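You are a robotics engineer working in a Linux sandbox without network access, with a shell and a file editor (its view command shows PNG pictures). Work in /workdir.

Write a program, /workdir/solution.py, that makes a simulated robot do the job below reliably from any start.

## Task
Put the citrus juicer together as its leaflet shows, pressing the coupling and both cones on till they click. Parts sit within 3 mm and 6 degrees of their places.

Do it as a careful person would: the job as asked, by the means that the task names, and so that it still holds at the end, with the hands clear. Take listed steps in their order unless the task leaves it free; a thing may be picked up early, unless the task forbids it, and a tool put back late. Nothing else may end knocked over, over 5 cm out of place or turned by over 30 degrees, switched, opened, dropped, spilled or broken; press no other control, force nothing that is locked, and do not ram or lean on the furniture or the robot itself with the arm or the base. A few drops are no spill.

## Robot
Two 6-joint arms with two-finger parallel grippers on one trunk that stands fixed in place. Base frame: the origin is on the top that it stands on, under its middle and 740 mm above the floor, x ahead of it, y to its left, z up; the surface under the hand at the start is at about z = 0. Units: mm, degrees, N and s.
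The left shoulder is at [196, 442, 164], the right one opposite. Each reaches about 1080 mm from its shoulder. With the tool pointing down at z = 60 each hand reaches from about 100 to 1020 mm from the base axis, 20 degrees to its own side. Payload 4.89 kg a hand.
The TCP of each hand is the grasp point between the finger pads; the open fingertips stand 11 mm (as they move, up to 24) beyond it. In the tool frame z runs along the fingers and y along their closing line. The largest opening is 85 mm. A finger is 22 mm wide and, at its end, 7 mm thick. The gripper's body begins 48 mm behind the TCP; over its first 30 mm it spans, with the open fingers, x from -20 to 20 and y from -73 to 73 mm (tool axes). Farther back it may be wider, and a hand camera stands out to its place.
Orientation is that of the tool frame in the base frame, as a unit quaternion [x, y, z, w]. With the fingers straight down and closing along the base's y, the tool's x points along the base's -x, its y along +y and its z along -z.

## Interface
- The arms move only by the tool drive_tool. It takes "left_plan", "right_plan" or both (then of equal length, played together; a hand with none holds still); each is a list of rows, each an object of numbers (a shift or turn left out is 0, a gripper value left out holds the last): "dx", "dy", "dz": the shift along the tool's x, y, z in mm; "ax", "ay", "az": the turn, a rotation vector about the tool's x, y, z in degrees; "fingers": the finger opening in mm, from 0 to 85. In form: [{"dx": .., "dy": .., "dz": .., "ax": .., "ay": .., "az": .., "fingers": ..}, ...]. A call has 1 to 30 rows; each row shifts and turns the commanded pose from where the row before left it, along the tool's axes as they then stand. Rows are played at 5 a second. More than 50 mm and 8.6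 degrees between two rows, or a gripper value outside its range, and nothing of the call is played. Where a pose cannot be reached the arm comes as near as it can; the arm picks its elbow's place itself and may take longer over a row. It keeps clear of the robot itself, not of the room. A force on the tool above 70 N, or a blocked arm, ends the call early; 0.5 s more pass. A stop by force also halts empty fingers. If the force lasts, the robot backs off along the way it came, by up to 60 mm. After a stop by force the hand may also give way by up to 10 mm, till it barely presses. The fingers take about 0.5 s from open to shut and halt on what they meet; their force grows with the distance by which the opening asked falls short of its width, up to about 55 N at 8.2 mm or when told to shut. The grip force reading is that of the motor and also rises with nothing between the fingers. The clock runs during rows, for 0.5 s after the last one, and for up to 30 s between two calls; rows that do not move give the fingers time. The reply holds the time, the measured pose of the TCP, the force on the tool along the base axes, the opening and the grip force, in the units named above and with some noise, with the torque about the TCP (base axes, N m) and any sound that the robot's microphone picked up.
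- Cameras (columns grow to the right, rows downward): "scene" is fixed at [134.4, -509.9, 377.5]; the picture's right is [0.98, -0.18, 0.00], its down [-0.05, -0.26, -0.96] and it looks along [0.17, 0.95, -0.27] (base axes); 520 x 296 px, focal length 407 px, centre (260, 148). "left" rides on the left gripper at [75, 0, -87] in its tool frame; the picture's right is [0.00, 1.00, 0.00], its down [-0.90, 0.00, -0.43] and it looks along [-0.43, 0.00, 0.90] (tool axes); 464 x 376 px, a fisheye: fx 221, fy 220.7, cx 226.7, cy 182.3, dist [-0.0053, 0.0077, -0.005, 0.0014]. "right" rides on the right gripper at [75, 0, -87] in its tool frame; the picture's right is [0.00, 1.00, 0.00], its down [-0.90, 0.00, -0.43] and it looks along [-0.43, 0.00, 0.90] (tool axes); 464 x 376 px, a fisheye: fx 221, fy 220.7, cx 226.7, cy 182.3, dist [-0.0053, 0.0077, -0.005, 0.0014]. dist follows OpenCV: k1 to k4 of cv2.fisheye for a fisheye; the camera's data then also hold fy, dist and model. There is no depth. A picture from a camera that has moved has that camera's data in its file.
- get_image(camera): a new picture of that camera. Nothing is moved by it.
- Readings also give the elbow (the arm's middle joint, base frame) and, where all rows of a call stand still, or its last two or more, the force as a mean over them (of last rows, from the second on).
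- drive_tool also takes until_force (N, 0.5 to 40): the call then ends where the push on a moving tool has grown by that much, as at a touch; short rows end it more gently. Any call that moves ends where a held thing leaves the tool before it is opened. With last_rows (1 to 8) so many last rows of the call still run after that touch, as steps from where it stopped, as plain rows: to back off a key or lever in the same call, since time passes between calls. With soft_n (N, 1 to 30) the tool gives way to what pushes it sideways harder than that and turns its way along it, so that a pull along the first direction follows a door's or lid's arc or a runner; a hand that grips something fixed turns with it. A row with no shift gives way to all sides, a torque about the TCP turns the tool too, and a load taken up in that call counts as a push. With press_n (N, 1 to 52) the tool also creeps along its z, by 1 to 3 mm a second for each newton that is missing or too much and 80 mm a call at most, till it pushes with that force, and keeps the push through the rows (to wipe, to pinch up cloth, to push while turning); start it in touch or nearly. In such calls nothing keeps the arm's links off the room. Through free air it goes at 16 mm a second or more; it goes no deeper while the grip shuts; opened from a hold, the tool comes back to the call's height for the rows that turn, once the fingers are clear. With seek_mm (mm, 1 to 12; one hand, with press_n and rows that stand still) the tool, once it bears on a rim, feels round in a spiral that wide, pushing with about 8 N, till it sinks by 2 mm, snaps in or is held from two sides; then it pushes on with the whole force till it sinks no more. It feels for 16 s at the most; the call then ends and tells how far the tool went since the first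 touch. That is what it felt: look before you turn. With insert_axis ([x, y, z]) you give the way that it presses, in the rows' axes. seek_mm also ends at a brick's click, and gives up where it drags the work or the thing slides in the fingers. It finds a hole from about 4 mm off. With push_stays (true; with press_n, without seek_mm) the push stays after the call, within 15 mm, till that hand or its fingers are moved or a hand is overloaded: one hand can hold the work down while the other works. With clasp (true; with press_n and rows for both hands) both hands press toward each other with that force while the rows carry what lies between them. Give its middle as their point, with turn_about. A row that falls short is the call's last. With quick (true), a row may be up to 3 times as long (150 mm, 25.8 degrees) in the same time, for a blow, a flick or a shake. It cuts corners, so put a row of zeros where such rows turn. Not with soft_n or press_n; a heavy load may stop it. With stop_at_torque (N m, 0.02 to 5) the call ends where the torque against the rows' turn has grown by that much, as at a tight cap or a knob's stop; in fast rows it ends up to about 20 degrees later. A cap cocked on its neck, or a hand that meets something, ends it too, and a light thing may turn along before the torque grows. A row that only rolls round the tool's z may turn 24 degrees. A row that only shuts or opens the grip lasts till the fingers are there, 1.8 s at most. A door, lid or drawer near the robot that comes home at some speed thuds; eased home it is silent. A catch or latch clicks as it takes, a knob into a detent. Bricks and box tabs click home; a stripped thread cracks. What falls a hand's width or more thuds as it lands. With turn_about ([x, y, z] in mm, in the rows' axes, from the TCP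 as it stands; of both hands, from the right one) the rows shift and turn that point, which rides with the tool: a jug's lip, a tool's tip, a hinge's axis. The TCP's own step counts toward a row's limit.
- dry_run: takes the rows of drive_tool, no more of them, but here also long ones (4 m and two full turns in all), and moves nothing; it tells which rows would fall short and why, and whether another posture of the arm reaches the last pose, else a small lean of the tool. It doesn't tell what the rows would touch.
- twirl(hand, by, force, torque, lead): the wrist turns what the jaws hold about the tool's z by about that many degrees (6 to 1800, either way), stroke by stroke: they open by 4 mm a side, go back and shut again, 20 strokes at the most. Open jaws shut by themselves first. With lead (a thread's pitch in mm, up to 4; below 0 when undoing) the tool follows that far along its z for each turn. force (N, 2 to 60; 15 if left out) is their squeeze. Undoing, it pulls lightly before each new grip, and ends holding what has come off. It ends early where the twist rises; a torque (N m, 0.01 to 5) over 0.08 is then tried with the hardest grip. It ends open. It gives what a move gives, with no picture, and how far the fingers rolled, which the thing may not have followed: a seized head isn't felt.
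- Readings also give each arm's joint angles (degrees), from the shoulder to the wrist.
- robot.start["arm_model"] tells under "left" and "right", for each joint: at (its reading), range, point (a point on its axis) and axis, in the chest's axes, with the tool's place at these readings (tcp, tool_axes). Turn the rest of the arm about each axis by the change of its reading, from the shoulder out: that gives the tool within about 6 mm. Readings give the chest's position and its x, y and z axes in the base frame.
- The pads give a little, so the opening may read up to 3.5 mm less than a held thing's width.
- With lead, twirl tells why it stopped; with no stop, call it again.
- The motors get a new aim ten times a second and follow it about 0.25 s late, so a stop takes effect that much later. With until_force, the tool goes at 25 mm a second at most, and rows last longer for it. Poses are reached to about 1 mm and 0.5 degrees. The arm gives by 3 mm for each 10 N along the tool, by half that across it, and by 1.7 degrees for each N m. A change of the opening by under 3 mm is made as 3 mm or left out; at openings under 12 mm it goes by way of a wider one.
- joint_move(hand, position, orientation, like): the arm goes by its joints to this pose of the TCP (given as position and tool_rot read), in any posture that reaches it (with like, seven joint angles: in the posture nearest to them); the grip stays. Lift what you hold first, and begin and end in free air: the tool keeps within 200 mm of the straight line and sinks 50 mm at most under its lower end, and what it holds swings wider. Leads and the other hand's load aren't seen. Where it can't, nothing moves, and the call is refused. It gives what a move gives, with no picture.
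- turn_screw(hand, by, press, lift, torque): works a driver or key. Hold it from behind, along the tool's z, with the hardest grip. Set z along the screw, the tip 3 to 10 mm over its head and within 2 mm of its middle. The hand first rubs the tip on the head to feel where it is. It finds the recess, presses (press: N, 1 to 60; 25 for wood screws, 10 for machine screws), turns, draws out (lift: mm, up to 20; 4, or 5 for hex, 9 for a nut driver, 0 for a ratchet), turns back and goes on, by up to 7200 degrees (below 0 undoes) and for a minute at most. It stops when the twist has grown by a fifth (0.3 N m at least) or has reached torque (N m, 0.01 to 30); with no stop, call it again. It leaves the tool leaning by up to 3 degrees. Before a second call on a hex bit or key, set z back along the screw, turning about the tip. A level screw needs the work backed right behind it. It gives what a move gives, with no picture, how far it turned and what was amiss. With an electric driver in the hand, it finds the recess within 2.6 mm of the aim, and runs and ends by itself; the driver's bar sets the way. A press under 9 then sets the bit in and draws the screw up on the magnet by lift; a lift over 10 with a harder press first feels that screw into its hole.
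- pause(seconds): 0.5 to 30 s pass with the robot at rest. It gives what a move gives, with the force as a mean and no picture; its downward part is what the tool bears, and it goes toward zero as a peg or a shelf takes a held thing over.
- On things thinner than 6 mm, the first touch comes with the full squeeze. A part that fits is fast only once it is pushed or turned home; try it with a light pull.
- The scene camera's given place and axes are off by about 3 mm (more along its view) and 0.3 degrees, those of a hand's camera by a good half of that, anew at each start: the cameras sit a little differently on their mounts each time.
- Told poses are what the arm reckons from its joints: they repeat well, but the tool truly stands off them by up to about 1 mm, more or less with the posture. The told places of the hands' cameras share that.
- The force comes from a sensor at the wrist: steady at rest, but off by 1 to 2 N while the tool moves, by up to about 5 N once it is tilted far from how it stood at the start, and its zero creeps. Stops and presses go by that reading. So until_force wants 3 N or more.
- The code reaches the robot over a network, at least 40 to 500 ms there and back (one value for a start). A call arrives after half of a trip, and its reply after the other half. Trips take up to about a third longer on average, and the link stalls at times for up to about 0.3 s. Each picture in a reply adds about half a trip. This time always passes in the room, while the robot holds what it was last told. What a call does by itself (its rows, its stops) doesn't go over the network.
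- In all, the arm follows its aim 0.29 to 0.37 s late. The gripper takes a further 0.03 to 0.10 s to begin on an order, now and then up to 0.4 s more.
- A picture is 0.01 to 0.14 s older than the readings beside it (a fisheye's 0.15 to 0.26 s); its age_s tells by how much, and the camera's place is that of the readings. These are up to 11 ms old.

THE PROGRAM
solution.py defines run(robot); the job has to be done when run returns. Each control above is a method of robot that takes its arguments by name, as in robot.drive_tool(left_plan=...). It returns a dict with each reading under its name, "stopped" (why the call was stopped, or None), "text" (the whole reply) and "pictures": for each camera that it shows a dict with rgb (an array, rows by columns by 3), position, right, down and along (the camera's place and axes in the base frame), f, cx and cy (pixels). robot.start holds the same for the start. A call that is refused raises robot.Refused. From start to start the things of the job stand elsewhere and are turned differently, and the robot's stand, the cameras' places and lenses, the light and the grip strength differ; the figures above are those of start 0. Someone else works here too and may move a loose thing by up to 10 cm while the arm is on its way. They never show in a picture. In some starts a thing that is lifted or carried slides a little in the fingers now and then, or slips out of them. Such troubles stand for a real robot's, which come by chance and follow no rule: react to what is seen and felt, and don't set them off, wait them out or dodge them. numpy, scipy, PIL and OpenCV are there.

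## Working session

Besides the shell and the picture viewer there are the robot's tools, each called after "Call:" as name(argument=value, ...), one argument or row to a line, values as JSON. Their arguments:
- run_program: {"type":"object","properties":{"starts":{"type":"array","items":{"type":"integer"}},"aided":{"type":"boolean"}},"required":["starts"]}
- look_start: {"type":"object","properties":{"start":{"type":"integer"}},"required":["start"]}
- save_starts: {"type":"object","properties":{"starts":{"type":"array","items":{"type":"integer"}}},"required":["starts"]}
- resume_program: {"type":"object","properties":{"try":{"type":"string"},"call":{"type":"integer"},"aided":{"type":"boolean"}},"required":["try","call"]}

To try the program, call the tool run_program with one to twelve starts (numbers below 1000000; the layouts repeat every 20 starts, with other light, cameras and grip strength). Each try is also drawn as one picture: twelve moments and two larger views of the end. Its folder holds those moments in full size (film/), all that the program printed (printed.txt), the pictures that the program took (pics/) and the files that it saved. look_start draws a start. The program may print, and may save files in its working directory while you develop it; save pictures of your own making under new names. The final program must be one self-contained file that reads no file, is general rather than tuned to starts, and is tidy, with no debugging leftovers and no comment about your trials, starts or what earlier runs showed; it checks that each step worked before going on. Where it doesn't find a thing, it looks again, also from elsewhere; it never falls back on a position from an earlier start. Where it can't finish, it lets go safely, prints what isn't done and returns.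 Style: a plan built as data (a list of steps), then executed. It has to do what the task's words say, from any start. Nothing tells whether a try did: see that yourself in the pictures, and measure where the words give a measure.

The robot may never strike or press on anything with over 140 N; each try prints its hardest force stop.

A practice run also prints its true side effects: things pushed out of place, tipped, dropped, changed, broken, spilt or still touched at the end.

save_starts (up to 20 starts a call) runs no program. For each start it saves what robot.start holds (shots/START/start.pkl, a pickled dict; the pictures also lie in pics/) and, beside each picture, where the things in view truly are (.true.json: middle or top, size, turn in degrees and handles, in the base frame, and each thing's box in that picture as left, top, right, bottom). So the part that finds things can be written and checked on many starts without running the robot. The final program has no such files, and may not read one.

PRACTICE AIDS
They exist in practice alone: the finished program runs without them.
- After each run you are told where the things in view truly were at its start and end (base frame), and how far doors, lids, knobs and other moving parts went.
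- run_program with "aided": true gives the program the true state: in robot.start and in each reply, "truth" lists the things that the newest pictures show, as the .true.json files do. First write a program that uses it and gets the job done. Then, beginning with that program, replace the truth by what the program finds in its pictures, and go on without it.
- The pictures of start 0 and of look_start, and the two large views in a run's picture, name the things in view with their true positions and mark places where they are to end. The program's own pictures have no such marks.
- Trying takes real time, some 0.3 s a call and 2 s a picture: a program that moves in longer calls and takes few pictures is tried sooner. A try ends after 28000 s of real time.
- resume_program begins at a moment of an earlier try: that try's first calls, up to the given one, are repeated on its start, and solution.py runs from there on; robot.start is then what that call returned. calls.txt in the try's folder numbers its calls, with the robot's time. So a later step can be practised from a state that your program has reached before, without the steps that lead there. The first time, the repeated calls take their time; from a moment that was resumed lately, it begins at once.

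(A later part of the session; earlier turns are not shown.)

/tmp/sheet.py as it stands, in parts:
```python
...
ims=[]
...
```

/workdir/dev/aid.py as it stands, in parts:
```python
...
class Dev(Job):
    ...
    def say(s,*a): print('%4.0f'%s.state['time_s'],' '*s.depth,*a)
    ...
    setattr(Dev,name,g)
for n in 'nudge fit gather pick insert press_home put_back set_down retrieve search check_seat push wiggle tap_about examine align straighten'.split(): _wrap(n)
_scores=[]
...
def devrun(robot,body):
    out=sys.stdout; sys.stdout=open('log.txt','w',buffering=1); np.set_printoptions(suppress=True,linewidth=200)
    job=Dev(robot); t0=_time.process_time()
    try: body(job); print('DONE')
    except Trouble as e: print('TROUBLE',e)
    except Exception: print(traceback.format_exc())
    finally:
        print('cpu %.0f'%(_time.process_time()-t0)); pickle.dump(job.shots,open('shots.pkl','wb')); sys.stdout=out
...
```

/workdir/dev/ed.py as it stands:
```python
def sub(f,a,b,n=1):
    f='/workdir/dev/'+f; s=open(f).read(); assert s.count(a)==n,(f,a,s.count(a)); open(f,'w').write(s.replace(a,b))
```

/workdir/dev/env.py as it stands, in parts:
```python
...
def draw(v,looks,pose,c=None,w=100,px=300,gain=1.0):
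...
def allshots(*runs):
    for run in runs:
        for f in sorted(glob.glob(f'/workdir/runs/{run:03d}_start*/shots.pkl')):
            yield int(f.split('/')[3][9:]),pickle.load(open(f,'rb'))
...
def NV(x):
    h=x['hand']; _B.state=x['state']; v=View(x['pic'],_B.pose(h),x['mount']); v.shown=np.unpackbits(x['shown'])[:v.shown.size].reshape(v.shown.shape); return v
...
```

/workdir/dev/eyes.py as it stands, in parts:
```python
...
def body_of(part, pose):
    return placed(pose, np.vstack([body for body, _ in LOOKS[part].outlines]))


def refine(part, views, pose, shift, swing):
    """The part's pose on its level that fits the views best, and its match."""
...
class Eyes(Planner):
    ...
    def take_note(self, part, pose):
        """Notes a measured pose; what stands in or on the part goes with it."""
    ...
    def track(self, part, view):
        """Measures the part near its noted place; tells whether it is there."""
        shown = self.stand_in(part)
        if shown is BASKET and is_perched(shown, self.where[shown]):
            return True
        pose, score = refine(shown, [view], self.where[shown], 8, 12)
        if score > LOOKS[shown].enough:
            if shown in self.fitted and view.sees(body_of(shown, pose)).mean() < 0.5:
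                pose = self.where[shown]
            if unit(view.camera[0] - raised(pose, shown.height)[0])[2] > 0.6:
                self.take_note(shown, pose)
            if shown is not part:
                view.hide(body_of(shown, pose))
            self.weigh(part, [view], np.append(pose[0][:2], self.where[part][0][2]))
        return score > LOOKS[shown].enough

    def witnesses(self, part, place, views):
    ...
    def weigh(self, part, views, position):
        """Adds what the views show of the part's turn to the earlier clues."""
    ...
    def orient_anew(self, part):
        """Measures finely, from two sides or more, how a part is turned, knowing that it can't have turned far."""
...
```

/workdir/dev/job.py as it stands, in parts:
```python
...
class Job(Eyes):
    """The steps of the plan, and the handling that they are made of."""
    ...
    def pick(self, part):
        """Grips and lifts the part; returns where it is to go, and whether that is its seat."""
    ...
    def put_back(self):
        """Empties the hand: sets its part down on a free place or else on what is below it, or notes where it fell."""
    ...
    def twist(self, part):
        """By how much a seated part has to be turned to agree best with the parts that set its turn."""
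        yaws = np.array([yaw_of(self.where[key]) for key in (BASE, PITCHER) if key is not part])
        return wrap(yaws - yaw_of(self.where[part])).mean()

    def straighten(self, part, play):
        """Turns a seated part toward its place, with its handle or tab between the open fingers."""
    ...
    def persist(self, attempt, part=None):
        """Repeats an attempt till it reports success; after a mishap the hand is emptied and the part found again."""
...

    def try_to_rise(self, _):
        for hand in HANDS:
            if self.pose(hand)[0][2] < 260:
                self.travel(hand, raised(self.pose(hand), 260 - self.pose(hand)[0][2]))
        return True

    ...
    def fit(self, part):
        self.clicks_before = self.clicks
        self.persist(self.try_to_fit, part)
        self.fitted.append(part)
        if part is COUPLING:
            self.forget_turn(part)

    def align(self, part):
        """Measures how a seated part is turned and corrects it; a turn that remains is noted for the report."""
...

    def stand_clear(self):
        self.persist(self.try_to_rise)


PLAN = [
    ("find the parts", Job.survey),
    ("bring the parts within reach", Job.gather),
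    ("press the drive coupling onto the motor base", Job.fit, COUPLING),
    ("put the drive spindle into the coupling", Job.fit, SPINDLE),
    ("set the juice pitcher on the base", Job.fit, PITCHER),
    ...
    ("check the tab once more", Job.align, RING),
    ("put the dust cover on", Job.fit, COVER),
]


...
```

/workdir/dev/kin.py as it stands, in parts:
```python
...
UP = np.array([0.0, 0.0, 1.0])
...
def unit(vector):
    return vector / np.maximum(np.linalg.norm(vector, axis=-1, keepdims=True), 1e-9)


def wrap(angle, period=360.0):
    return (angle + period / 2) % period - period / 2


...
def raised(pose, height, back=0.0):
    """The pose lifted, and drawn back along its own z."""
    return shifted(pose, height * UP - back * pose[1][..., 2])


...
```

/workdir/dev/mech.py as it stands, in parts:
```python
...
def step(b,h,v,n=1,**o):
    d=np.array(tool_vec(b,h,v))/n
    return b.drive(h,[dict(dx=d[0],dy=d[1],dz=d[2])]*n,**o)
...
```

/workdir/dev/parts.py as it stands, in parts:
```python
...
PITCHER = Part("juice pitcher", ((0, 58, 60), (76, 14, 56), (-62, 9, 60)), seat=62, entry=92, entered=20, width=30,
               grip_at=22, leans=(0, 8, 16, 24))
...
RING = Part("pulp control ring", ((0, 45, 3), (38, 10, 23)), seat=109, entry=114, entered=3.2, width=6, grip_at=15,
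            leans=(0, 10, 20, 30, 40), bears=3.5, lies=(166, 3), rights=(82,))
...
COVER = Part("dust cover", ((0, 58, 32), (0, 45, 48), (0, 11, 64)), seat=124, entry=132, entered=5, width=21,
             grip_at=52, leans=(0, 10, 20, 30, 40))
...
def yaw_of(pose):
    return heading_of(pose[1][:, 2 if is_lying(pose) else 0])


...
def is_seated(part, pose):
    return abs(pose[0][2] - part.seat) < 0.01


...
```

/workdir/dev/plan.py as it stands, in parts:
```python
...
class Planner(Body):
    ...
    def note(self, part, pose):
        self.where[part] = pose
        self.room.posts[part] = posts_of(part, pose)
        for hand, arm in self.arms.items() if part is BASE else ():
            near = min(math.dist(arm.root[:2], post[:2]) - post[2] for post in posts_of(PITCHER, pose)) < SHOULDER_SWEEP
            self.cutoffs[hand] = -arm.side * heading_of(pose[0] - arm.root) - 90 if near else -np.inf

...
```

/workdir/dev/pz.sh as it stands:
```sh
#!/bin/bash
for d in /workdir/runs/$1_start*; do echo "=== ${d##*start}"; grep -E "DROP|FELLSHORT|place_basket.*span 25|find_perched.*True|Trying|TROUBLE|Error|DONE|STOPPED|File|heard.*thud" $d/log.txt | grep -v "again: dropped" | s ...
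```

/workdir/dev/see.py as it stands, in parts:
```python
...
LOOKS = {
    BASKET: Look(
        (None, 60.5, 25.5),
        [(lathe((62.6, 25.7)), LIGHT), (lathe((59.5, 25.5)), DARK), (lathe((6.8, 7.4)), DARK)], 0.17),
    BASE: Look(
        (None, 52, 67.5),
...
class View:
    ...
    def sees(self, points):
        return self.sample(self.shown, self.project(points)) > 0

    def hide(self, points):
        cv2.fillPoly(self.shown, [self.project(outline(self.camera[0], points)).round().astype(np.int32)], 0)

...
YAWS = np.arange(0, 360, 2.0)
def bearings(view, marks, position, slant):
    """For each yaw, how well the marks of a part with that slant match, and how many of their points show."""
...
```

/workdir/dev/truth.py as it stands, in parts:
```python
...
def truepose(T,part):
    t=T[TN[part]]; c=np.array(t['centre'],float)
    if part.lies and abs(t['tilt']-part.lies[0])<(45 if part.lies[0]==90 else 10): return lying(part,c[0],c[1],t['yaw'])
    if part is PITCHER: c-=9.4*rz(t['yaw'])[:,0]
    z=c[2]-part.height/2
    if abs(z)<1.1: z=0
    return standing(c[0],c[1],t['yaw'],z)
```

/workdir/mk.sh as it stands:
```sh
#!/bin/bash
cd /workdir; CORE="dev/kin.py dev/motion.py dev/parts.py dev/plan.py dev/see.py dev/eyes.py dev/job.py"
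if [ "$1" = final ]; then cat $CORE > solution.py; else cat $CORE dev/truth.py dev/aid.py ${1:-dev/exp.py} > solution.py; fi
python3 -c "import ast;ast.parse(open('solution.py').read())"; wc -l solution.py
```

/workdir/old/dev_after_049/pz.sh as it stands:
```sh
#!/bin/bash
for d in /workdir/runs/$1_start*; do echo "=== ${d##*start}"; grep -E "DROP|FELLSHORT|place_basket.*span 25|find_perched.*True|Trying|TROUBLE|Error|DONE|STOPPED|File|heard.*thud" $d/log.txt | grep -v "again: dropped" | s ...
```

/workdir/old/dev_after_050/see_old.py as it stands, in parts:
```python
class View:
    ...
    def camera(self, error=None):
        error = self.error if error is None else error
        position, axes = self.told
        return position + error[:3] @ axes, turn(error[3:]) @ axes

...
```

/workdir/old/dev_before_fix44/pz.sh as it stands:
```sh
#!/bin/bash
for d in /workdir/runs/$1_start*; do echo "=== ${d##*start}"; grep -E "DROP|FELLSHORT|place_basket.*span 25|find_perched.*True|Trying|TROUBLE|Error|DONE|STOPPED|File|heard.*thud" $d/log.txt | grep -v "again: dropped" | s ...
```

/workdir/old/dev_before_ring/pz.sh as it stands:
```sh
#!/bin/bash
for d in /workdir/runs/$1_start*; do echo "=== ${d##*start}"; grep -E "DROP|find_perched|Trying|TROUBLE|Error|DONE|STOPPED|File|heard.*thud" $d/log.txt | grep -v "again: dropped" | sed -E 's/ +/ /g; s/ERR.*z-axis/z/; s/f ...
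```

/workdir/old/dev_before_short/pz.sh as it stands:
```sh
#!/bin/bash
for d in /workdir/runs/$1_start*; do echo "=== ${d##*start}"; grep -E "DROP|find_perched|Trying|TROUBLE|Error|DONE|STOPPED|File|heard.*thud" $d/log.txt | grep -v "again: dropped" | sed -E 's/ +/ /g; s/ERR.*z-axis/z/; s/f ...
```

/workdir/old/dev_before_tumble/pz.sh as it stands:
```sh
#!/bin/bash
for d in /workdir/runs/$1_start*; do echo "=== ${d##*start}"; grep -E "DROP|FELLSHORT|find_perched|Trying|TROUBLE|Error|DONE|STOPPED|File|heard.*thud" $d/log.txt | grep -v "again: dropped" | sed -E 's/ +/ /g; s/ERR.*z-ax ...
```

```bash
cd /workdir && cat > /tmp/cov.py <<'E'
exec(open('/workdir/dev/env.py').read())
def peak(total,count,near):
    score=total/(count+20)-(np.abs(wrap(YAWS-near))>45); b=score.argmax(); be,at,af=score[[b-1,b,(b+1)%len(YAWS)]]
    riv=score[np.abs(wrap(YAWS-YAWS[b]))>14].max()
    return YAWS[b]+(af-be)/(2*at-be-af+1e-6),at-max(riv,0)
R=[];ims=[]
for s,S in allshots(46,50,51):
    x=S[-1]
    if 'check_seat:cover' not in x['tag']: continue
    v=NV(x); t=truepose(x['truth'],RING)
    p,sc=refine(RING,[v],x['where'][RING.name],8,12)
    e,q=peak(*bearings(v,LOOKS[RING].marks,p[0],np.eye(3)),yaw_of(t))
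    R.append((s,sc,math.dist(p[0][:2],t[0][:2]),q,wrap(e-yaw_of(t))))
    if s in(436,429,431): ims.append(draw(v,[],t,t[0]+20*UP,160,380))
R=np.array(R); print(R[np.argsort(R[:,4])].round(2)[[0,1,2,3,4,10,15,20,25,-5,-4,-3,-2,-1]]); print(R.min(0).round(2))
cv2.imwrite('/workdir/v/a.png',np.hstack(ims))
E
python3 /tmp/cov.py; sed -n '336,342p' runs/051_start436/log.txt | cut -c1-150;  grep -n -B12 -A14 "FELLSHORT" runs/051_start425/log.txt | cut -c1-140 | awk '!/FELLSHORT/ || !c++' | head -40
```

```text
[[395.     0.53   1.09   0.01 -37.16]
 [409.     0.35   1.38   0.02 -21.74]
 [422.     0.58   1.08   0.15  -2.11]
 [366.     0.48   0.28   0.03  -1.71]
 [368.     0.58   0.5    0.16  -1.37]
 [394.     0.48   1.89   0.2   -0.26]
 [431.     0.44   1.4    0.2    0.06]
 [436.     0.46   0.59   0.18   0.27]
 [361.     0.42   0.75   0.15   0.67]
 [390.     0.53   1.31   0.2    1.06]
 [396.     0.42   1.18   0.15   1.26]
 [427.     0.49   1.48   0.11   1.35]
 [389.     0.41   0.94   0.16   1.67]
 [367.     0.49   1.26   0.02  39.09]]
[242.     0.35   0.28   0.01 -37.16]
 654  fit dust cover
 654   pick dust cover
 654    orient dust cover None at [332.2 757.6  32. ] yaw 0 ERR [-1.8 -1.4  0. ] yaw 105 tilt 0
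 654    choose left seat lean 0 w 21
 657    grip l 35.0 -> 34.9 [375.9 350.1 190.1] [ 0.5 -1.1 -0.6]
 662    look 51 l [267. 796. 252.]
 662    track dust cover True 0.75 at [333.1 758.9  32. ] yaw 0 ERR [-0.9 -0.1  0. ] yaw 105 tilt 0
42-Trying again: the drive coupling has moved.
43-  93   pick drive coupling
44-  93    orient drive coupling None at [273.7 458.6  11. ] yaw 49 lying ERR [92.7 18.6  0. ] yaw -71 tilt 90
45-  93    choose right stage [282. 463.  11.] lean 10 w 30
46-  96    look 14 r [238. 491. 212.]
47-  96    track drive coupling False 0.02 at [273.7 458.6  11. ] yaw 49 lying ERR [92.7 18.6  0. ] yaw -71 tilt 90
48-  96    find drive coupling True at [180.7 439.6  11. ] yaw 30 lying ERR [-0.3 -0.4  0. ] yaw -90 tilt 90
49- 114       look 15 l [330. 531. 124.]
50- 114     read_coupling  [0.57, 0.57, 0.44] True at [180.7 439.6  11. ] yaw 30 lying ERR [-0.3 -0.4  0. ] yaw -90 tilt 90
51- 114    orient drive coupling None at [180.7 439.6  11. ] yaw 30 lying ERR [-0.3 -0.4  0. ] yaw -90 tilt 90
52- 114    nudge drive coupling
53- 118     grip l 0 -> 0.0 [230.2 478.8  88.1] [-0.1 -0.3  1.7]
54: 121     FELLSHORT [" the arm would meet the robot's body; short by 4.0 mm and 0.0 degrees)"]
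62-Trying again: the left arm didn't get through.
63- 129   pick pulp control ring
64- 129    orient juice pitcher None at [415.4 717.5  30. ] yaw -21 ERR [ 1.1 -2.   0. ] yaw 1 tilt 0
65- 129    orient pulp control ring None at [233.1 340.6  11.5] yaw 137 ERR [ 1.1 -3.4  0. ] yaw -1 tilt 0
66- 129    choose right stage [230. 150.   0.] lean 0 w 20
67- 132    grip r 34.0 -> 34.0 [ 481.2 -287.6  569. ] [ 0.3  1.1 -0.4]
68- 147    look 16 r [259. 316. 205.]
69- 147    track pulp control ring True 0.85 at [233.6 343.8  11.5] yaw 137 ERR [ 1.6 -0.2  0. ] yaw -1 tilt 0
70- 151    look 17 r [259. 318. 161.]
71- 151    track pulp control ring True 0.84 at [233.5 343.4  11.5] yaw 138 ERR [ 1.5 -0.6  0. ] yaw -0 tilt 0
72- 156    grip r 0 -> 18.1 [205.  368.9  31. ] [0.2 0.4 0.8]
73- 159   set_down pulp control ring
74- 173    grip r 28 -> 27.5 [269.1 149.9  36. ] [ 0.9  0.7 -0.1]
75- 175   pick drive coupling
76- 175    orient drive coupling None at [180.7 439.6  11. ] yaw 30 lying ERR [-0.3 -0.4  0. ] yaw -90 tilt 90
77- 175    nudge drive coupling
86-Trying again: the left arm didn't get through.
87- 203   pick drive coupling
88- 203    orient drive coupling None at [180.7 439.6  11. ] yaw 30 lying ERR [-0.3 -0.4  0. ] yaw -90 tilt 90
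89- 203    nudge drive coupling
90- 208     grip r 0 -> 0.0 [ 478.4 -285.   574.2] [ 0.6  0.1 -0.4]
91- 230     retrieve drive coupling
92- 230      search drive coupling
93- 235        look 18 r [202. 325. 250.]
94- 235       find drive coupling True at [196.4 391.6  11. ] yaw 15 lying ERR [1.4 0.6 0. ] yaw 89 tilt 90
95- 251       look 19 l [329. 428. 120.]
96- 251     read_coupling  [0.71, 0.6, 0.39] True at [196.4 391.6  11. ] yaw 15 lying ERR [1.4 0.6 0. ] yaw 89 tilt 90
```

View /workdir/v/a.png

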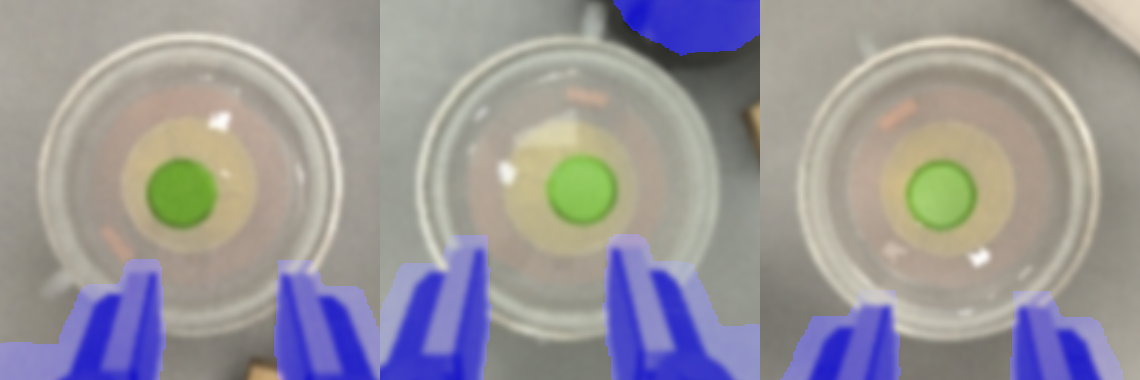

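```bash
cd /workdir && cat > /tmp/e.py <<'E'
exec(open('/workdir/dev/ed.py').read())
sub('eyes.py','''        if score > LOOKS[shown].enough:
            if shown in self.fitted and view.sees(body_of(shown, pose)).mean() < 0.5:
                pose = self.where[shown]
            if unit(view.camera[0] - raised(pose, shown.height)[0])[2] > 0.6:
                self.take_note(shown, pose)
            if shown is not part:
                view.hide(body_of(shown, pose))
            self.weigh(part, [view], np.append(pose[0][:2], self.where[part][0][2]))
        return score > LOOKS[shown].enough
''','''        under_cover = shown is RING and COVER in self.fitted
        if score < LOOKS[shown].enough * (0.6 if under_cover else 1):
            return False
        in_sight = view.sees(body_of(shown, pose)).mean() if shown in self.fitted else 1
        if in_sight < 0.25:
            pose = self.where[shown]
        if in_sight > 0.5 and unit(view.camera[0] - raised(pose, shown.height)[0])[2] > 0.6:
            self.take_note(shown, pose)
        if shown is not part:
            view.hide(body_of(shown, pose))
        self.weigh(part, [view], np.append(pose[0][:2], self.where[part][0][2]))
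        return True
''')
sub('job.py','''    def try_to_rise(self, _):''','''    def try_to_take_off(self, part):
        if not is_seated(part, self.where[part]):
            return True
        self.pick(part)
        self.put_back()
        return False

    def try_to_rise(self, _):''')
sub('job.py','''    def stand_clear(self):''','''    def review(self, part):
        """Looks through the cover at how a part is turned; to correct it, the cover comes off once more."""
        for _ in range(2):
            self.orient_anew(part)
            if part in self.askew or abs(self.twist(part)) < 4.5:
                return
            self.persist(self.try_to_take_off, self.fitted.pop())
            self.align(part)
            self.fit(COVER)

    def stand_clear(self):''')
sub('job.py','''    ("put the dust cover on", Job.fit, COVER),
''','''    ("put the dust cover on", Job.fit, COVER),
    ("see that the tab has stayed under the cover", Job.review, RING),
''')
E
python3 /tmp/e.py
cat > dev/exp_review.py <<'E'

def body(job):
    seed=int(job.robot.start['pictures']['scene']['rgb'].astype(int).sum()); rng=np.random.default_rng(seed)
    try:
        for words,step,*a in PLAN:
            if step.__name__=='fit' and a[0] is COVER:
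                part=RING; known={p:job.where[p] for p in (PITCHER,RING)}
                ang=rng.choice([-1,1])*rng.choice([6,8,12]); target=yaw_of(job.where[part])+ang
                job.twist=lambda p:wrap(target-yaw_of(job.where[p]))
                try: job.straighten(part,4.5); job.say('TWISTED',part.name,ang)
                except Trouble as e: job.say('Trying (twist)',e)
                del job.twist
                for p in known: job.note(p,known[p])
            getattr(job,step.__name__)(*a)
    finally: job.stand_clear()
def run(robot): devrun(robot,body)
E
sed -i "s/examine align straighten'/examine align straighten review'/" dev/aid.py; ./mk.sh dev/exp_review.py
```

```text
2278 solution.py
```

Call:
run_program(
  starts=[456,443,447,451,452,453,454,455],
  aided=true,
)

```text
start 456: the program ran to its end; ended at 733 s after 489 calls; force stops 0; side effects: none; picture: runs/052_start456/film.png
truly, at the start (base frame, mm): juicer motor base middle [402.0, 395.0, 37.0], turned 64.0 degrees; drive spindle middle [259.0, 546.0, 31.0], turned -83.0 degrees; juice pitcher middle [435.0, 566.0, 30.0], turned -10.0 degrees; pulp basket middle [441.0, 194.0, 13.0], turned -89.0 degrees; pulp control ring middle [272.0, 116.0, 12.0], turned -82.0 degrees; dust cover middle [334.0, 759.0, 32.0], turned -105.0 degrees; drive coupling middle [259.0, 327.0, 11.0], turned -89.0 degrees; lime cone middle [152.0, 289.0, 17.0], turned -48.0 degrees; lemon cone middle [208.0, 414.0, 23.0], turned -17.0 degrees; spindle holder middle [259.0, 546.0, 9.0], turned -83.0 degrees; brass thumb nut middle [326.0, -125.0, 8.0], turned -90.0 degrees; brass thumb nut middle [271.0, -125.0, 8.0], turned -90.0 degrees; glass vase middle [441.0, -255.0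, 50.0], turned -90.0 degrees; stand post middle [276.0, -197.0, 51.0], turned -90.0 degrees; citrus juicer leaflet middle [642.0, 390.0, 133.0], turned -90.0 degrees; glass vase middle [361.0, -255.0, 50.0], turned -90.0 degrees
truly, at the end (base frame, mm): juicer motor base middle [402.0, 395.0, 37.0], turned 64.0 degrees; juice pitcher middle [407.0, 404.0, 92.0], turned 64.0 degrees; pulp basket middle [402.0, 396.0, 119.0], turned -88.0 degrees; pulp control ring middle [401.0, 396.0, 121.0], turned 65.0 degrees; dust cover middle [402.0, 396.0, 157.0], turned -106.0 degrees; lemon cone middle [402.0, 396.0, 142.0], turned -77.0 degrees; citrus juicer leaflet middle [642.0, 390.0, 133.0], turned -90.0 degrees; spindle holder middle [259.0, 546.0, 9.0], turned -83.0 degrees

start 443: the program ran to its end; ended at 463 s after 284 calls; force stops 0; side effects: none; picture: runs/052_start443/film.png
truly, at the start (base frame, mm): juicer motor base middle [215.0, 355.0, 37.0], turned 177.0 degrees; drive spindle middle [198.0, 486.0, 31.0], turned -117.0 degrees; juice pitcher middle [429.0, 668.0, 30.0], turned -79.0 degrees; pulp basket middle [211.0, 176.0, 13.0], turned -133.0 degrees; pulp control ring middle [381.0, 51.0, 12.0], turned -102.0 degrees; dust cover middle [176.0, 638.0, 32.0], turned 98.0 degrees; drive coupling middle [343.0, 304.0, 11.0], turned 33.0 degrees; lime cone middle [476.0, 489.0, 17.0], turned 37.0 degrees; lemon cone middle [361.0, 457.0, 23.0], turned 101.0 degrees; brass thumb nut middle [326.0, -125.0, 8.0], turned -90.0 degrees; glass vase middle [441.0, -255.0, 50.0], turned -90.0 degrees; brass thumb nut middle [271.0, -125.0, 8.0], turned -90.0 degrees; stand post middle [276.0, -197.0, 51.0], turned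 -90.0 degrees; glass vase middle [361.0, -255.0, 50.0], turned -90.0 degrees; stand post middle [276.0, -253.0, 51.0], turned -90.0 degrees; post holder middle [276.0, -225.0, 10.0], turned -90.0 degrees
truly, at the end (base frame, mm): juicer motor base middle [215.0, 355.0, 37.0], turned 177.0 degrees; drive spindle middle [216.0, 355.0, 103.0], turned -117.0 degrees; juice pitcher middle [206.0, 354.0, 92.0], turned -176.0 degrees; pulp basket middle [200.0, 150.0, 13.0], turned -130.0 degrees; pulp control ring middle [381.0, 51.0, 12.0], turned -102.0 degrees; dust cover middle [441.0, 361.0, 32.0], turned -144.0 degrees; drive coupling middle [216.0, 355.0, 77.0], turned -117.0 degrees; lime cone middle [476.0, 489.0, 17.0], turned 37.0 degrees; lemon cone middle [361.0, 457.0, 23.0], turned 101.0 degrees; brass thumb nut middle [271.0, -125.0, 8.0], turned -90.0 degrees; brass thumb nut middle [326.0, -125.0, 8.0], turned -90.0 degrees; stand post middle [276.0, -197.0, 51.0], turned -90.0 degrees; spindle holder middle [198.0, 486.0, 9.0], turned -117.0 degrees

start 447: the program ran to its end; ended at 385 s after 228 calls; force stops 0; side effects: juicer coupling is still touched; picture: runs/052_start447/film.png
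truly, at the start (base frame, mm): juicer motor base middle [141.0, 146.0, 37.0], turned -168.0 degrees; drive spindle middle [347.0, 231.0, 31.0], turned -84.0 degrees; juice pitcher middle [364.0, 86.0, 30.0], turned -169.0 degrees; pulp basket middle [531.0, -238.0, 13.0], turned -76.0 degrees; pulp control ring middle [146.0, -30.0, 12.0], turned -35.0 degrees; dust cover middle [485.0, 412.0, 32.0], turned 14.0 degrees; drive coupling middle [428.0, -42.0, 11.0], turned 83.0 degrees; lime cone middle [342.0, -93.0, 17.0], turned -154.0 degrees; lemon cone middle [319.0, 357.0, 23.0], turned -117.0 degrees; citrus juicer leaflet middle [633.0, 74.0, 133.0], turned -89.0 degrees; spindle holder middle [347.0, 231.0, 9.0], turned -84.0 degrees
truly, at the end (base frame, mm): juicer motor base middle [232.0, 61.0, 37.0], turned 43.0 degrees; drive spindle middle [347.0, 231.0, 31.0], turned -84.0 degrees; juice pitcher middle [366.0, 86.0, 30.0], turned -168.0 degrees; pulp basket middle [531.0, -238.0, 13.0], turned -76.0 degrees; pulp control ring middle [146.0, -30.0, 12.0], turned -35.0 degrees; dust cover middle [485.0, 412.0, 32.0], turned 14.0 degrees; drive coupling middle [231.0, 61.0, 81.0], turned 128.0 degrees; lime cone middle [342.0, -93.0, 17.0], turned -154.0 degrees; lemon cone middle [319.0, 357.0, 23.0], turned -117.0 degrees; spindle holder middle [347.0, 231.0, 9.0], turned -84.0 degrees; citrus juicer leaflet middle [633.0, 74.0, 133.0], turned -89.0 degrees

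start 451: the program ran to its end; ended at 915 s after 626 calls; force stops 0; side effects: none; picture: runs/052_start451/film.png
truly, at the start (base frame, mm): juicer motor base middle [206.0, 319.0, 37.0], turned 163.0 degrees; drive spindle middle [177.0, 478.0, 31.0], turned -72.0 degrees; juice pitcher middle [378.0, 569.0, 30.0], turned -2.0 degrees; pulp basket middle [388.0, 187.0, 13.0], turned 103.0 degrees; pulp control ring middle [99.0, 160.0, 12.0], turned 177.0 degrees; dust cover middle [172.0, 703.0, 32.0], turned -117.0 degrees; drive coupling middle [264.0, 198.0, 11.0], turned 158.0 degrees; lime cone middle [437.0, 402.0, 17.0], turned -149.0 degrees; lemon cone middle [345.0, 443.0, 23.0], turned -62.0 degrees; citrus juicer leaflet middle [590.0, 400.0, 133.0], turned -90.0 degrees; spindle holder middle [177.0, 478.0, 9.0], turned -72.0 degrees; brass thumb nut middle [276.0, -125.0, 8.0], turned -90.0 degrees; glass vase middle [391.0, -255.0, 50.0], turned -90.0 degrees; glass vase middle [311.0, -255.0, 50.0], turned -90.0 degrees; brass thumb nut middle [221.0, -125.0, 8.0], turned -90.0 degrees; stand post middle [226.0, -197.0, 51.0], turned -90.0 degrees
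truly, at the end (base frame, mm): juicer motor base middle [206.0, 319.0, 37.0], turned 163.0 degrees; drive spindle middle [206.0, 319.0, 103.0], turned -102.0 degrees; juice pitcher middle [197.0, 321.0, 92.0], turned 164.0 degrees; pulp basket middle [205.0, 320.0, 119.0], turned 89.0 degrees; pulp control ring middle [206.0, 319.0, 121.0], turned 164.0 degrees; dust cover middle [206.0, 319.0, 157.0], turned -118.0 degrees; lime cone middle [206.0, 319.0, 133.0], turned -152.0 degrees; lemon cone middle [206.0, 319.0, 142.0], turned -17.0 degrees; spindle holder middle [177.0, 478.0, 9.0], turned -72.0 degrees

start 452: the program ran to its end; ended at 675 s after 460 calls; force stops 0; side effects: none; picture: runs/052_start452/film.png
truly, at the start (base frame, mm): juicer motor base middle [344.0, 52.0, 37.0], turned -55.0 degrees; drive spindle middle [316.0, 193.0, 31.0], turned -106.0 degrees; juice pitcher middle [456.0, 275.0, 30.0], turned 0.0 degrees; pulp basket middle [561.0, -189.0, 13.0], turned -87.0 degrees; pulp control ring middle [267.0, -250.0, 12.0], turned 81.0 degrees; dust cover middle [264.0, 388.0, 32.0], turned -62.0 degrees; drive coupling middle [280.0, 268.0, 11.0], turned 10.0 degrees; lime cone middle [493.0, 41.0, 17.0], turned 92.0 degrees; lemon cone middle [224.0, 191.0, 23.0], turned -112.0 degrees; citrus juicer leaflet middle [644.0, 112.0, 133.0], turned -91.0 degrees; spindle holder middle [316.0, 193.0, 9.0], turned -106.0 degrees
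truly, at the end (base frame, mm): juicer motor base middle [344.0, 52.0, 37.0], turned -55.0 degrees; juice pitcher middle [349.0, 43.0, 92.0], turned -56.0 degrees; pulp basket middle [345.0, 51.0, 119.0], turned -87.0 degrees; pulp control ring middle [344.0, 51.0, 121.0], turned -59.0 degrees; dust cover middle [344.0, 52.0, 157.0], turned -62.0 degrees; drive coupling middle [344.0, 52.0, 77.0], turned -171.0 degrees; lime cone middle [344.0, 52.0, 133.0], turned 92.0 degrees; lemon cone middle [344.0, 52.0, 142.0], turned -138.0 degrees; spindle holder middle [316.0, 193.0, 9.0], turned -106.0 degrees; citrus juicer leaflet middle [644.0, 112.0, 133.0], turned -91.0 degrees

start 453: the program ran to its end; ended at 811 s after 539 calls; force stops 0; side effects: none; picture: runs/052_start453/film.png
truly, at the start (base frame, mm): juicer motor base middle [410.0, 100.0, 37.0], turned 78.0 degrees; drive spindle middle [263.0, 168.0, 31.0], turned -77.0 degrees; juice pitcher middle [409.0, 310.0, 30.0], turned 8.0 degrees; pulp basket middle [452.0, -113.0, 13.0], turned -87.0 degrees; pulp control ring middle [233.0, -225.0, 12.0], turned 55.0 degrees; dust cover middle [581.0, 425.0, 32.0], turned 174.0 degrees; drive coupling middle [298.0, -27.0, 11.0], turned 138.0 degrees; lime cone middle [227.0, -58.0, 17.0], turned 89.0 degrees; lemon cone middle [214.0, 58.0, 23.0], turned 63.0 degrees; citrus juicer leaflet middle [640.0, 100.0, 133.0], turned -90.0 degrees; spindle holder middle [263.0, 168.0, 9.0], turned -77.0 degrees
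truly, at the end (base frame, mm): juicer motor base middle [451.0, 188.0, 37.0], turned 73.0 degrees; juice pitcher middle [454.0, 197.0, 92.0], turned 74.0 degrees; pulp basket middle [451.0, 187.0, 119.0], turned -87.0 degrees; pulp control ring middle [452.0, 187.0, 121.0], turned 76.0 degrees; dust cover middle [451.0, 187.0, 157.0], turned 173.0 degrees; lemon cone middle [451.0, 188.0, 142.0], turned 30.0 degrees; citrus juicer leaflet middle [640.0, 100.0, 133.0], turned -90.0 degrees; spindle holder middle [263.0, 168.0, 9.0], turned -77.0 degrees

start 454: the program ran to its end; ended at 750 s after 557 calls; force stops 0; side effects: none; picture: runs/052_start454/film.png
truly, at the start (base frame, mm): juicer motor base middle [410.0, 485.0, 37.0], turned 53.0 degrees; drive spindle middle [277.0, 487.0, 31.0], turned -91.0 degrees; juice pitcher middle [408.0, 679.0, 30.0], turned 11.0 degrees; pulp basket middle [432.0, 277.0, 13.0], turned -176.0 degrees; pulp control ring middle [245.0, 201.0, 12.0], turned -53.0 degrees; dust cover middle [415.0, 837.0, 32.0], turned 77.0 degrees; drive coupling middle [412.0, 156.0, 11.0], turned -141.0 degrees; lime cone middle [259.0, 311.0, 17.0], turned 21.0 degrees; lemon cone middle [289.0, 827.0, 23.0], turned 133.0 degrees; stand post middle [276.0, -97.0, 51.0], turned -90.0 degrees; brass thumb nut middle [326.0, -25.0, 8.0], turned -90.0 degrees; brass thumb nut middle [271.0, -25.0, 8.0], turned -90.0 degrees; glass vase middle [361.0, -155.0, 50.0], turned -90.0 degrees; glass vase middle [441.0, -155.0, 50.0], turned -90.0 degrees; stand post middle [276.0, -153.0, 51.0], turned -90.0 degrees; post holder middle [276.0, -125.0, 10.0], turned -90.0 degrees
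truly, at the end (base frame, mm): juicer motor base middle [410.0, 485.0, 37.0], turned 53.0 degrees; juice pitcher middle [417.0, 493.0, 92.0], turned 56.0 degrees; pulp basket middle [411.0, 485.0, 119.0], turned -175.0 degrees; pulp control ring middle [412.0, 485.0, 121.0], turned 51.0 degrees; dust cover middle [411.0, 484.0, 157.0], turned 77.0 degrees; lemon cone middle [411.0, 485.0, 142.0], turned 83.0 degrees; spindle holder middle [277.0, 487.0, 9.0], turned -91.0 degrees; citrus juicer leaflet middle [646.0, 494.0, 133.0], turned -92.0 degrees

start 455: the program ran to its end; ended at 1764 s after 1159 calls; force stops 0; side effects: none; picture: runs/052_start455/film.png
truly, at the start (base frame, mm): juicer motor base middle [354.0, 190.0, 37.0], turned -95.0 degrees; drive spindle middle [310.0, 314.0, 31.0], turned -92.0 degrees; juice pitcher middle [416.0, 432.0, 30.0], turned 96.0 degrees; pulp basket middle [383.0, -45.0, 13.0], turned 175.0 degrees; pulp control ring middle [145.0, 44.0, 12.0], turned 25.0 degrees; dust cover middle [223.0, 527.0, 32.0], turned -22.0 degrees; drive coupling middle [257.0, 187.0, 11.0], turned 63.0 degrees; lime cone middle [485.0, 84.0, 17.0], turned 73.0 degrees; lemon cone middle [480.0, 286.0, 23.0], turned -59.0 degrees; spindle holder middle [310.0, 314.0, 9.0], turned -92.0 degrees; citrus juicer leaflet middle [643.0, 174.0, 133.0], turned -91.0 degrees
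truly, at the end (base frame, mm): juicer motor base middle [406.0, 160.0, 37.0], turned -98.0 degrees; drive spindle middle [405.0, 159.0, 103.0], turned -116.0 degrees; juice pitcher middle [404.0, 149.0, 92.0], turned -99.0 degrees; pulp basket middle [405.0, 159.0, 119.0], turned 175.0 degrees; pulp control ring middle [535.0, 295.0, 37.0], turned -128.0 degrees; dust cover middle [223.0, 527.0, 32.0], turned -22.0 degrees; drive coupling middle [405.0, 160.0, 77.0], turned -117.0 degrees; lime cone middle [485.0, 84.0, 17.0], turned 73.0 degrees; lemon cone middle [479.0, 286.0, 23.0], turned -60.0 degrees; brass thumb nut middle [271.0, -325.0, 8.0], turned -90.0 degrees; spindle holder middle [310.0, 314.0, 9.0], turned -92.0 degrees; brass thumb nut middle [326.0, -325.0, 8.0], turned -90.0 degrees; stand post middle [276.0, -397.0, 51.0], turned -90.0 degrees; stand post middle [276.0, -453.0, 51.0], turned -90.0 degrees; post holder middle [276.0, -425.0, 10.0], turned -90.0 degrees; glass vase middle [361.0, -455.0, 50.0], turned -90.0 degrees
```

```bash
cd /workdir && tail -32 runs/052_start443/log.txt | cut -c1-170; echo ======; awk 'NR>20' runs/052_start447/log.txt | grep -v "^ *[0-9]* *\. " | cut -c1-160 | head -90
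```

```text
  File "solution.py", line 2080, in fit
    self.persist(self.try_to_fit, part)
    ~~~~~~~~~~~~^^^^^^^^^^^^^^^^^^^^^^^
  File "solution.py", line 2013, in persist
    if attempt(part):
       ~~~~~~~^^^^^^
  File "solution.py", line 2053, in try_to_fit
    self.insert(goal)
    ~~~~~~~~~~~^^^^^^
  File "solution.py", line 2219, in g
    try: r=f(s,*a,**k)
           ~^^^^^^^^^^
  File "solution.py", line 1917, in insert
    self.search(host, self.where[host][0])
    ~~~~~~~~~~~^^^^^^^^^^^^^^^^^^^^^^^^^^^
  File "solution.py", line 2219, in g
    try: r=f(s,*a,**k)
           ~^^^^^^^^^^
  File "solution.py", line 1504, in search
    view = self.inspect(place + circle(80, 0), UP, (250, 340))
  File "solution.py", line 2219, in g
    try: r=f(s,*a,**k)
           ~^^^^^^^^^^
  File "solution.py", line 1399, in inspect
    for option in self.vantages(hand, points, unit(toward), distances, axes)]
                  ~~~~~~~~~~~~~^^^^^^^^^^^^^^^^^^^^^^^^^^^^^^^^^^^^^^^^^^^^^
  File "solution.py", line 1387, in vantages
    below = placed(tools, self.loads[hand][:, :3]) * [1, 1, 0]
                          ~~~~~~~~~~~~~~~~^^^^^^^
TypeError: tuple indices must be integers or slices, not tuple

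cpu 14
======
  38      look 5 l [124. -48. 144.]
  38     track motor base True 0.4 at [139.8 145.6  37. ] yaw 83 ERR [-1.2 -0.4 -0. ] yaw -109 tilt 0
  50      look 6 l [322. 212. 147.]
  50     track motor base True 0.3 at [139.8 145.6  37. ] yaw -168 ERR [-1.2 -0.4 -0. ] yaw -0 tilt 0
  50      make_room  NO ROOM
  50      make_room  NO ROOM
  65      look 7 r [-34. 237. 156.]
  65     track motor base True 0.39 at [139.8 145.6  37. ] yaw -168 ERR [-1.2 -0.4 -0. ] yaw -0 tilt 0
  71      look 8 r [173. 322. 155.]
  71     track motor base True 0.41 at [139.8 145.6  37. ] yaw -168 ERR [-1.2 -0.4 -0. ] yaw 0 tilt 0
  71    orient motor base None at [139.8 145.6  37. ] yaw -168 ERR [-1.2 -0.4 -0. ] yaw 0 tilt 0
  76     look 9 r [ 47. 278. 180.]
  76    track motor base True 0.51 at [139.8 145.6  37. ] yaw -169 ERR [-1.2 -0.4 -0. ] yaw -1 tilt 0
  80     look 10 r [ 82. 284. 189.]
  80    track motor base True 0.68 at [141.6 144.6  37. ] yaw -170 ERR [ 0.6 -1.4 -0. ] yaw -2 tilt 0
  80    orient motor base None at [141.6 144.6  37. ] yaw -170 ERR [ 0.6 -1.4 -0. ] yaw -2 tilt 0
  80   orient_anew motor base at [141.6 144.6  37. ] yaw -170 ERR [ 0.6 -1.4 -0. ] yaw -2 tilt 0
  80  fit drive coupling
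  80   pick drive coupling
  87       look 11 r [435. 137. 108.]
  87     read_coupling  [0.75, 0.56, 0.42] True at [427.7 -42.7  11. ] yaw 84 lying ERR [-0.3 -0.7  0. ] yaw 1 tilt 91
  87    orient drive coupling None at [427.7 -42.7  11. ] yaw 84 lying ERR [-0.3 -0.7  0. ] yaw 1 tilt 91
  87    choose left seat lean 31 w 22
  90    grip l 36.0 -> 36.4 [ 38.9 -20.7 571.1] [0.2 0.5 0.5]
 103    look 12 l [427. -28. 223.]
 103    track drive coupling True 0.72 at [428.1 -43.   11. ] yaw 84 lying ERR [ 0.1 -1.   0. ] yaw 1 tilt 91
 107    look 13 l [426. -50. 183.]
 107    track drive coupling True 0.72 at [427.5 -42.4  11. ] yaw 83 lying ERR [-0.5 -0.4  0. ] yaw 0 tilt 91
 114    grip l 0 -> 22.0 [428.9 -31.7  26.8] [0.9 1.2 2.1]
 117   insert drive coupling
 125     look 14 l [211. -61. 241.]
 125    track motor base True 0.49 at [140.5 143.8  37. ] yaw -170 ERR [-0.5 -2.2 -0. ] yaw -2 tilt 0
 137     push 
 144    sink  short 5.8
 144    push 
 160    grip l 30 -> 30.1 [143.4 129.3  90.4] [-0.1 -0.4 -0.1]
 162   press_home drive coupling
 164    grip l 8 -> 8.0 [143.  127.7 136.8] [ 0.  -0.2 -0.3]
 172    push 
 190    grip l 18 -> 17.8 [142.4 138.  121.1] [-0.1 -0.3  0.3]
Trying again: the drive coupling didn't click.
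 191   pick drive coupling
 202       look 15 l [133. 145. 246.]
 202     read_coupling  [0.69, 0.51, 0.46] True at [140.5 143.8  77. ] yaw -84 ERR [-0.5 -1.2 -3. ] yaw -2 tilt 4
 202    orient drive coupling None at [140.5 143.8  77. ] yaw -84 ERR [-0.5 -1.2 -3. ] yaw -2 tilt 4
 202    choose right seat lean 0 w 22
 204    grip r 36.0 -> 35.7 [ 391.3 -285.9  562.4] [-0.3  0.5  0.4]
 215    look 16 r [ 66. 135. 273.]
 215    track drive coupling True 0.7 at [142.5 144.6  77. ] yaw -84 ERR [ 1.5 -0.4 -3. ] yaw -2 tilt 4
 220    look 17 r [ 67. 135. 230.]
 220    track drive coupling True 0.67 at [143.3 144.8  77. ] yaw -84 ERR [ 2.3 -0.2 -3. ] yaw -2 tilt 4
 226    grip r 0 -> 22.0 [142.9 145.1  94.1] [0.  1.8 0.4]
 230   insert drive coupling
 234     look 18 r [144. 146. 223.]
 234    track motor base False 0.04 at [140.5 143.8  37. ] yaw -170 ERR [-77.5 -12.2 -40. ] yaw -2 tilt 0
 234    find motor base False at [140.5 143.8  37. ] yaw -170 ERR [-77.5 -12.2 -40. ] yaw -2 tilt 0
 238     look 19 r [143. 146. 233.]
 238    track motor base False 0.03 at [140.5 143.8  37. ] yaw -170 ERR [-76.5 -11.2 -49. ] yaw -2 tilt 0
 238    find motor base False at [140.5 143.8  37. ] yaw -170 ERR [-76.5 -11.2 -49. ] yaw -2 tilt 0
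 241     look 20 r [142. 141. 224.]
 241    track motor base False 0.05 at [140.5 143.8  37. ] yaw -170 ERR [-74.5  -6.2 -40. ] yaw -2 tilt 0
 241    find motor base False at [140.5 143.8  37. ] yaw -170 ERR [-74.5  -6.2 -40. ] yaw -2 tilt 0
 241    search motor base
 241  put_back drive coupling
 244   grip r 0 -> 22.0 [217.4 150.  134.2] [ -0.3   1.3 -10. ]
 244   set_down drive coupling
Trying again: the right arm didn't get through.
 255  put_back drive coupling
 256   grip r 0 -> 22.0 [229.6 239.3  94.1] [ 0.   0.3 -8.1]
 256   set_down drive coupling
Trying again: the right arm didn't get through.
 262  put_back drive coupling
 264   grip r 0 -> 22.0 [230.6 240.   94.2] [-0.8  0.5 -9.1]
 264   set_down drive coupling
Trying again: the right arm didn't get through.
 270  put_back drive coupling
 272   grip r 0 -> 22.0 [230.  239.8  94.1] [-0.8  0.9 -8.2]
 272   set_down drive coupling
Trying again: the right arm didn't get through.
 278  put_back drive coupling
 280   grip r 0 -> 22.0 [230.3 239.9  94.1] [ 0.5  0.7 -9.2]
 280   set_down drive coupling
Trying again: the right arm didn't get through.
 286  put_back drive coupling
 287   grip r 0 -> 22.0 [230.5 240.4  94. ] [ 0.   1.3 -8.8]
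 287   set_down drive coupling
Trying again: the right arm didn't get through.
 302  put_back drive coupling
 304   grip r 0 -> 22.0 [230.5 240.5  97.4] [ 0.   1.1 -9.4]
 304   set_down drive coupling
```

```bash
cd /workdir && dev/pz.sh 052 10 | cut -c1-130 | grep -v "left the tool" | awk '/=== 4(51|52|53|54|55|56)/{p=1} /=== 44/{p=0} p'; grep -hE "TWISTED|review" runs/052_start*/log.txt | tr '\n' ';'
```

```text
=== 451
DONE
=== 452
! the lemon has moved.
DONE
=== 453
DONE
=== 454
! the left arm didn't get through.
DONE
=== 455
 385 heard thud
! the right arm didn't get through.
! the ring isn't to be seen.
TROUBLE all tries have failed
=== 456
DONE
 724  TWISTED pulp control ring -12; 765  review pulp control ring; 618  TWISTED pulp control ring -8; 662  review pulp control ring; 615  TWISTED pulp control ring 8; 661  review pulp control ring; 699  TWISTED pulp control ring -6; 739  review pulp control ring; 674  TWISTED pulp control ring 6; 720  review pulp control ring;
```

```bash
cd /workdir && grep -v "^ *[0-9]* *\. " runs/052_start443/log.txt | grep -B42 Traceback | cut -c1-150; echo =====;  awk '$1>=125 && $1<=192' runs/052_start447/log.txt | cut -c1-100 | awk '!/ \. / || NR%2'
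```

```text
 352    tap_about 
 374     sink  short 0.2
 376    grip l 38 -> 38.9 [215.  351.  109.6] [-0.6 -2.  -0.3]
 378   check_seat juice pitcher
 381     look 30 l [216. 349. 279.]
 381    track juice pitcher True 0.43 at [215.9 355.8  92. ] yaw -177 ERR [0.5 1.2 0. ] yaw -1 tilt 0
 381  align juice pitcher
 381    orient juice pitcher None at [215.9 355.8  92. ] yaw -177 ERR [0.5 1.2 0. ] yaw -1 tilt 0
 385     look 31 l [ 81. 291. 263.]
 385    track juice pitcher True 0.19 at [217.2 355.8  92. ] yaw -176 ERR [1.8 1.2 0. ] yaw -0 tilt 0
 390     NOROUTE right [-0. -1. 56. 56. 90.  0.] [69. 39. 60. 98. 80. 84.] [[52.0, 12.0], [563.0, 187.0]] other [29.8  0.3 54.9 54.7 89.7 -0.3]
 401     look 32 r [112. 361. 295.]
 401    track juice pitcher True 0.35 at [217.2 355.8  92. ] yaw -176 ERR [1.8 1.2 0. ] yaw 0 tilt 0
 401    orient juice pitcher None at [217.2 355.8  92. ] yaw -176 ERR [1.8 1.2 0. ] yaw 0 tilt 0
 401   orient_anew juice pitcher at [217.2 355.8  92. ] yaw -176 ERR [1.8 1.2 0. ] yaw 0 tilt 0
 401   orient motor base None at [214.1 355.1  37. ] yaw -176 ERR [-0.9  0.1 -0. ] yaw 7 tilt 0
 401   orient juice pitcher None at [217.2 355.8  92. ] yaw -176 ERR [1.8 1.2 0. ] yaw 0 tilt 0
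 401  fit pulp basket
 401   pick pulp basket
 401    orient pulp basket None at [210.2 175.2  13. ] yaw 0 ERR [-0.8 -0.8  0. ] yaw 133 tilt 0
 401    choose right seat lean 0 w 22
 404    grip r 36.0 -> 36.5 [169.2 342.5 192.1] [ 1.1 -0.8  0.7]
 411    look 33 r [133. 177. 209.]
 411    track pulp basket True 0.64 at [210.4 175.6  13. ] yaw 0 ERR [-0.6 -0.4  0. ] yaw 133 tilt 0
 415    look 34 r [134. 177. 162.]
 415    track pulp basket True 0.66 at [210.6 175.4  13. ] yaw 0 ERR [-0.4 -0.6  0. ] yaw 133 tilt 0
 421    grip r 0 -> 22.1 [210.6 175.6  27.1] [ 0.1 -0.2  2. ]
 425   insert pulp basket
 431     look 35 r [ 94. 204. 214.]
 431    track motor base False 0.18 at [214.1 355.1  37. ] yaw -176 ERR [-0.9  0.1 -0. ] yaw 7 tilt 0
 431    find motor base False at [214.1 355.1  37. ] yaw -176 ERR [-0.9  0.1 -0. ] yaw 7 tilt 0
 434     look 36 r [ 98. 200. 232.]
 434    track motor base False 0.2 at [214.1 355.1  37. ] yaw -176 ERR [-0.9  0.1 -0. ] yaw 7 tilt 0
 434    find motor base False at [214.1 355.1  37. ] yaw -176 ERR [-0.9  0.1 -0. ] yaw 7 tilt 0
 438     look 37 r [ 87. 197. 222.]
 438    track motor base False 0.2 at [214.1 355.1  37. ] yaw -176 ERR [-0.9  0.1 -0. ] yaw 7 tilt 0
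 438    find motor base False at [214.1 355.1  37. ] yaw -176 ERR [-0.9  0.1 -0. ] yaw 7 tilt 0
 438    search motor base
 438  put_back pulp basket
 440   grip r 0 -> 22.1 [ 50.3 263.9 130.8] [ 0.6  0.  -0.2]
 440   set_down pulp basket
 455    grip r 30 -> 30.0 [199.5 149.9  27.3] [ 0.3 -0.2  0.5]
Traceback (most recent call last):
=====
 125     look 14 l [211. -61. 241.]
 125    track motor base True 0.49 at [140.5 143.8  37. ] yaw -170 ERR [-0.5 -2.2 -0. ] yaw -2 tilt 
 137     . [143.3 129.5  97.1] [ 0.7  2.7 -3.2] 22.0
 137     push 
 138      . [143.3 129.4  97.1] [0.9 1.8 1.4] 22.0
 140      . [143.5 129.5  96. ] [0.1 0.6 8.6] 22.0
 143      . [143.4 129.6  93.7] [ 2.  -0.5 11.7] 22.0
 144    sink  short 5.8
 144    push 
 145     . [143.3 129.5  93.6] [0.8 1.9 0.1] 22.0
 147     . [143.4 129.4  93.5] [-0.5  0.  11.9] 22.0
 150     . [143.4 129.4  92.3] [-0.9  0.6 19.2] 22.0
 152     . [143.5 129.1  91.1] [-1.2  1.5 25.2] 22.0
 154     . [143.4 129.   91. ] [ 1.3  2.2 39.1] 22.0
 157     . [143.5 129.   90.7] [-0.5  0.5 50.5] 22.0
 160    grip l 30 -> 30.1 [143.4 129.3  90.4] [-0.1 -0.4 -0.1]
 162   press_home drive coupling
 164    grip l 8 -> 8.0 [143.  127.7 136.8] [ 0.  -0.2 -0.3]
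 172    push 
 174     . [142.2 138.2 121.6] [0.1 0.  4. ] 8.0
 176     . [142.3 138.1 121.5] [-1.4  1.9 15.4] 8.0
 178     . [142.3 138.  121.3] [-0.5  0.9 24. ] 8.0
 180     . [142.6 137.8 121. ] [-2.4  2.4 34.2] 8.0
 183     . [142.5 137.8 120.8] [-2.1  1.2 43.7] 8.0
 185     . [142.5 137.8 120.7] [-2.6  2.2 50.9] 8.0
 188     . [142.4 138.  121.1] [ 0.3 -0.4  1.6] 8.0
 190    grip l 18 -> 17.8 [142.4 138.  121.1] [-0.1 -0.3  0.3]
 191   pick drive coupling
```

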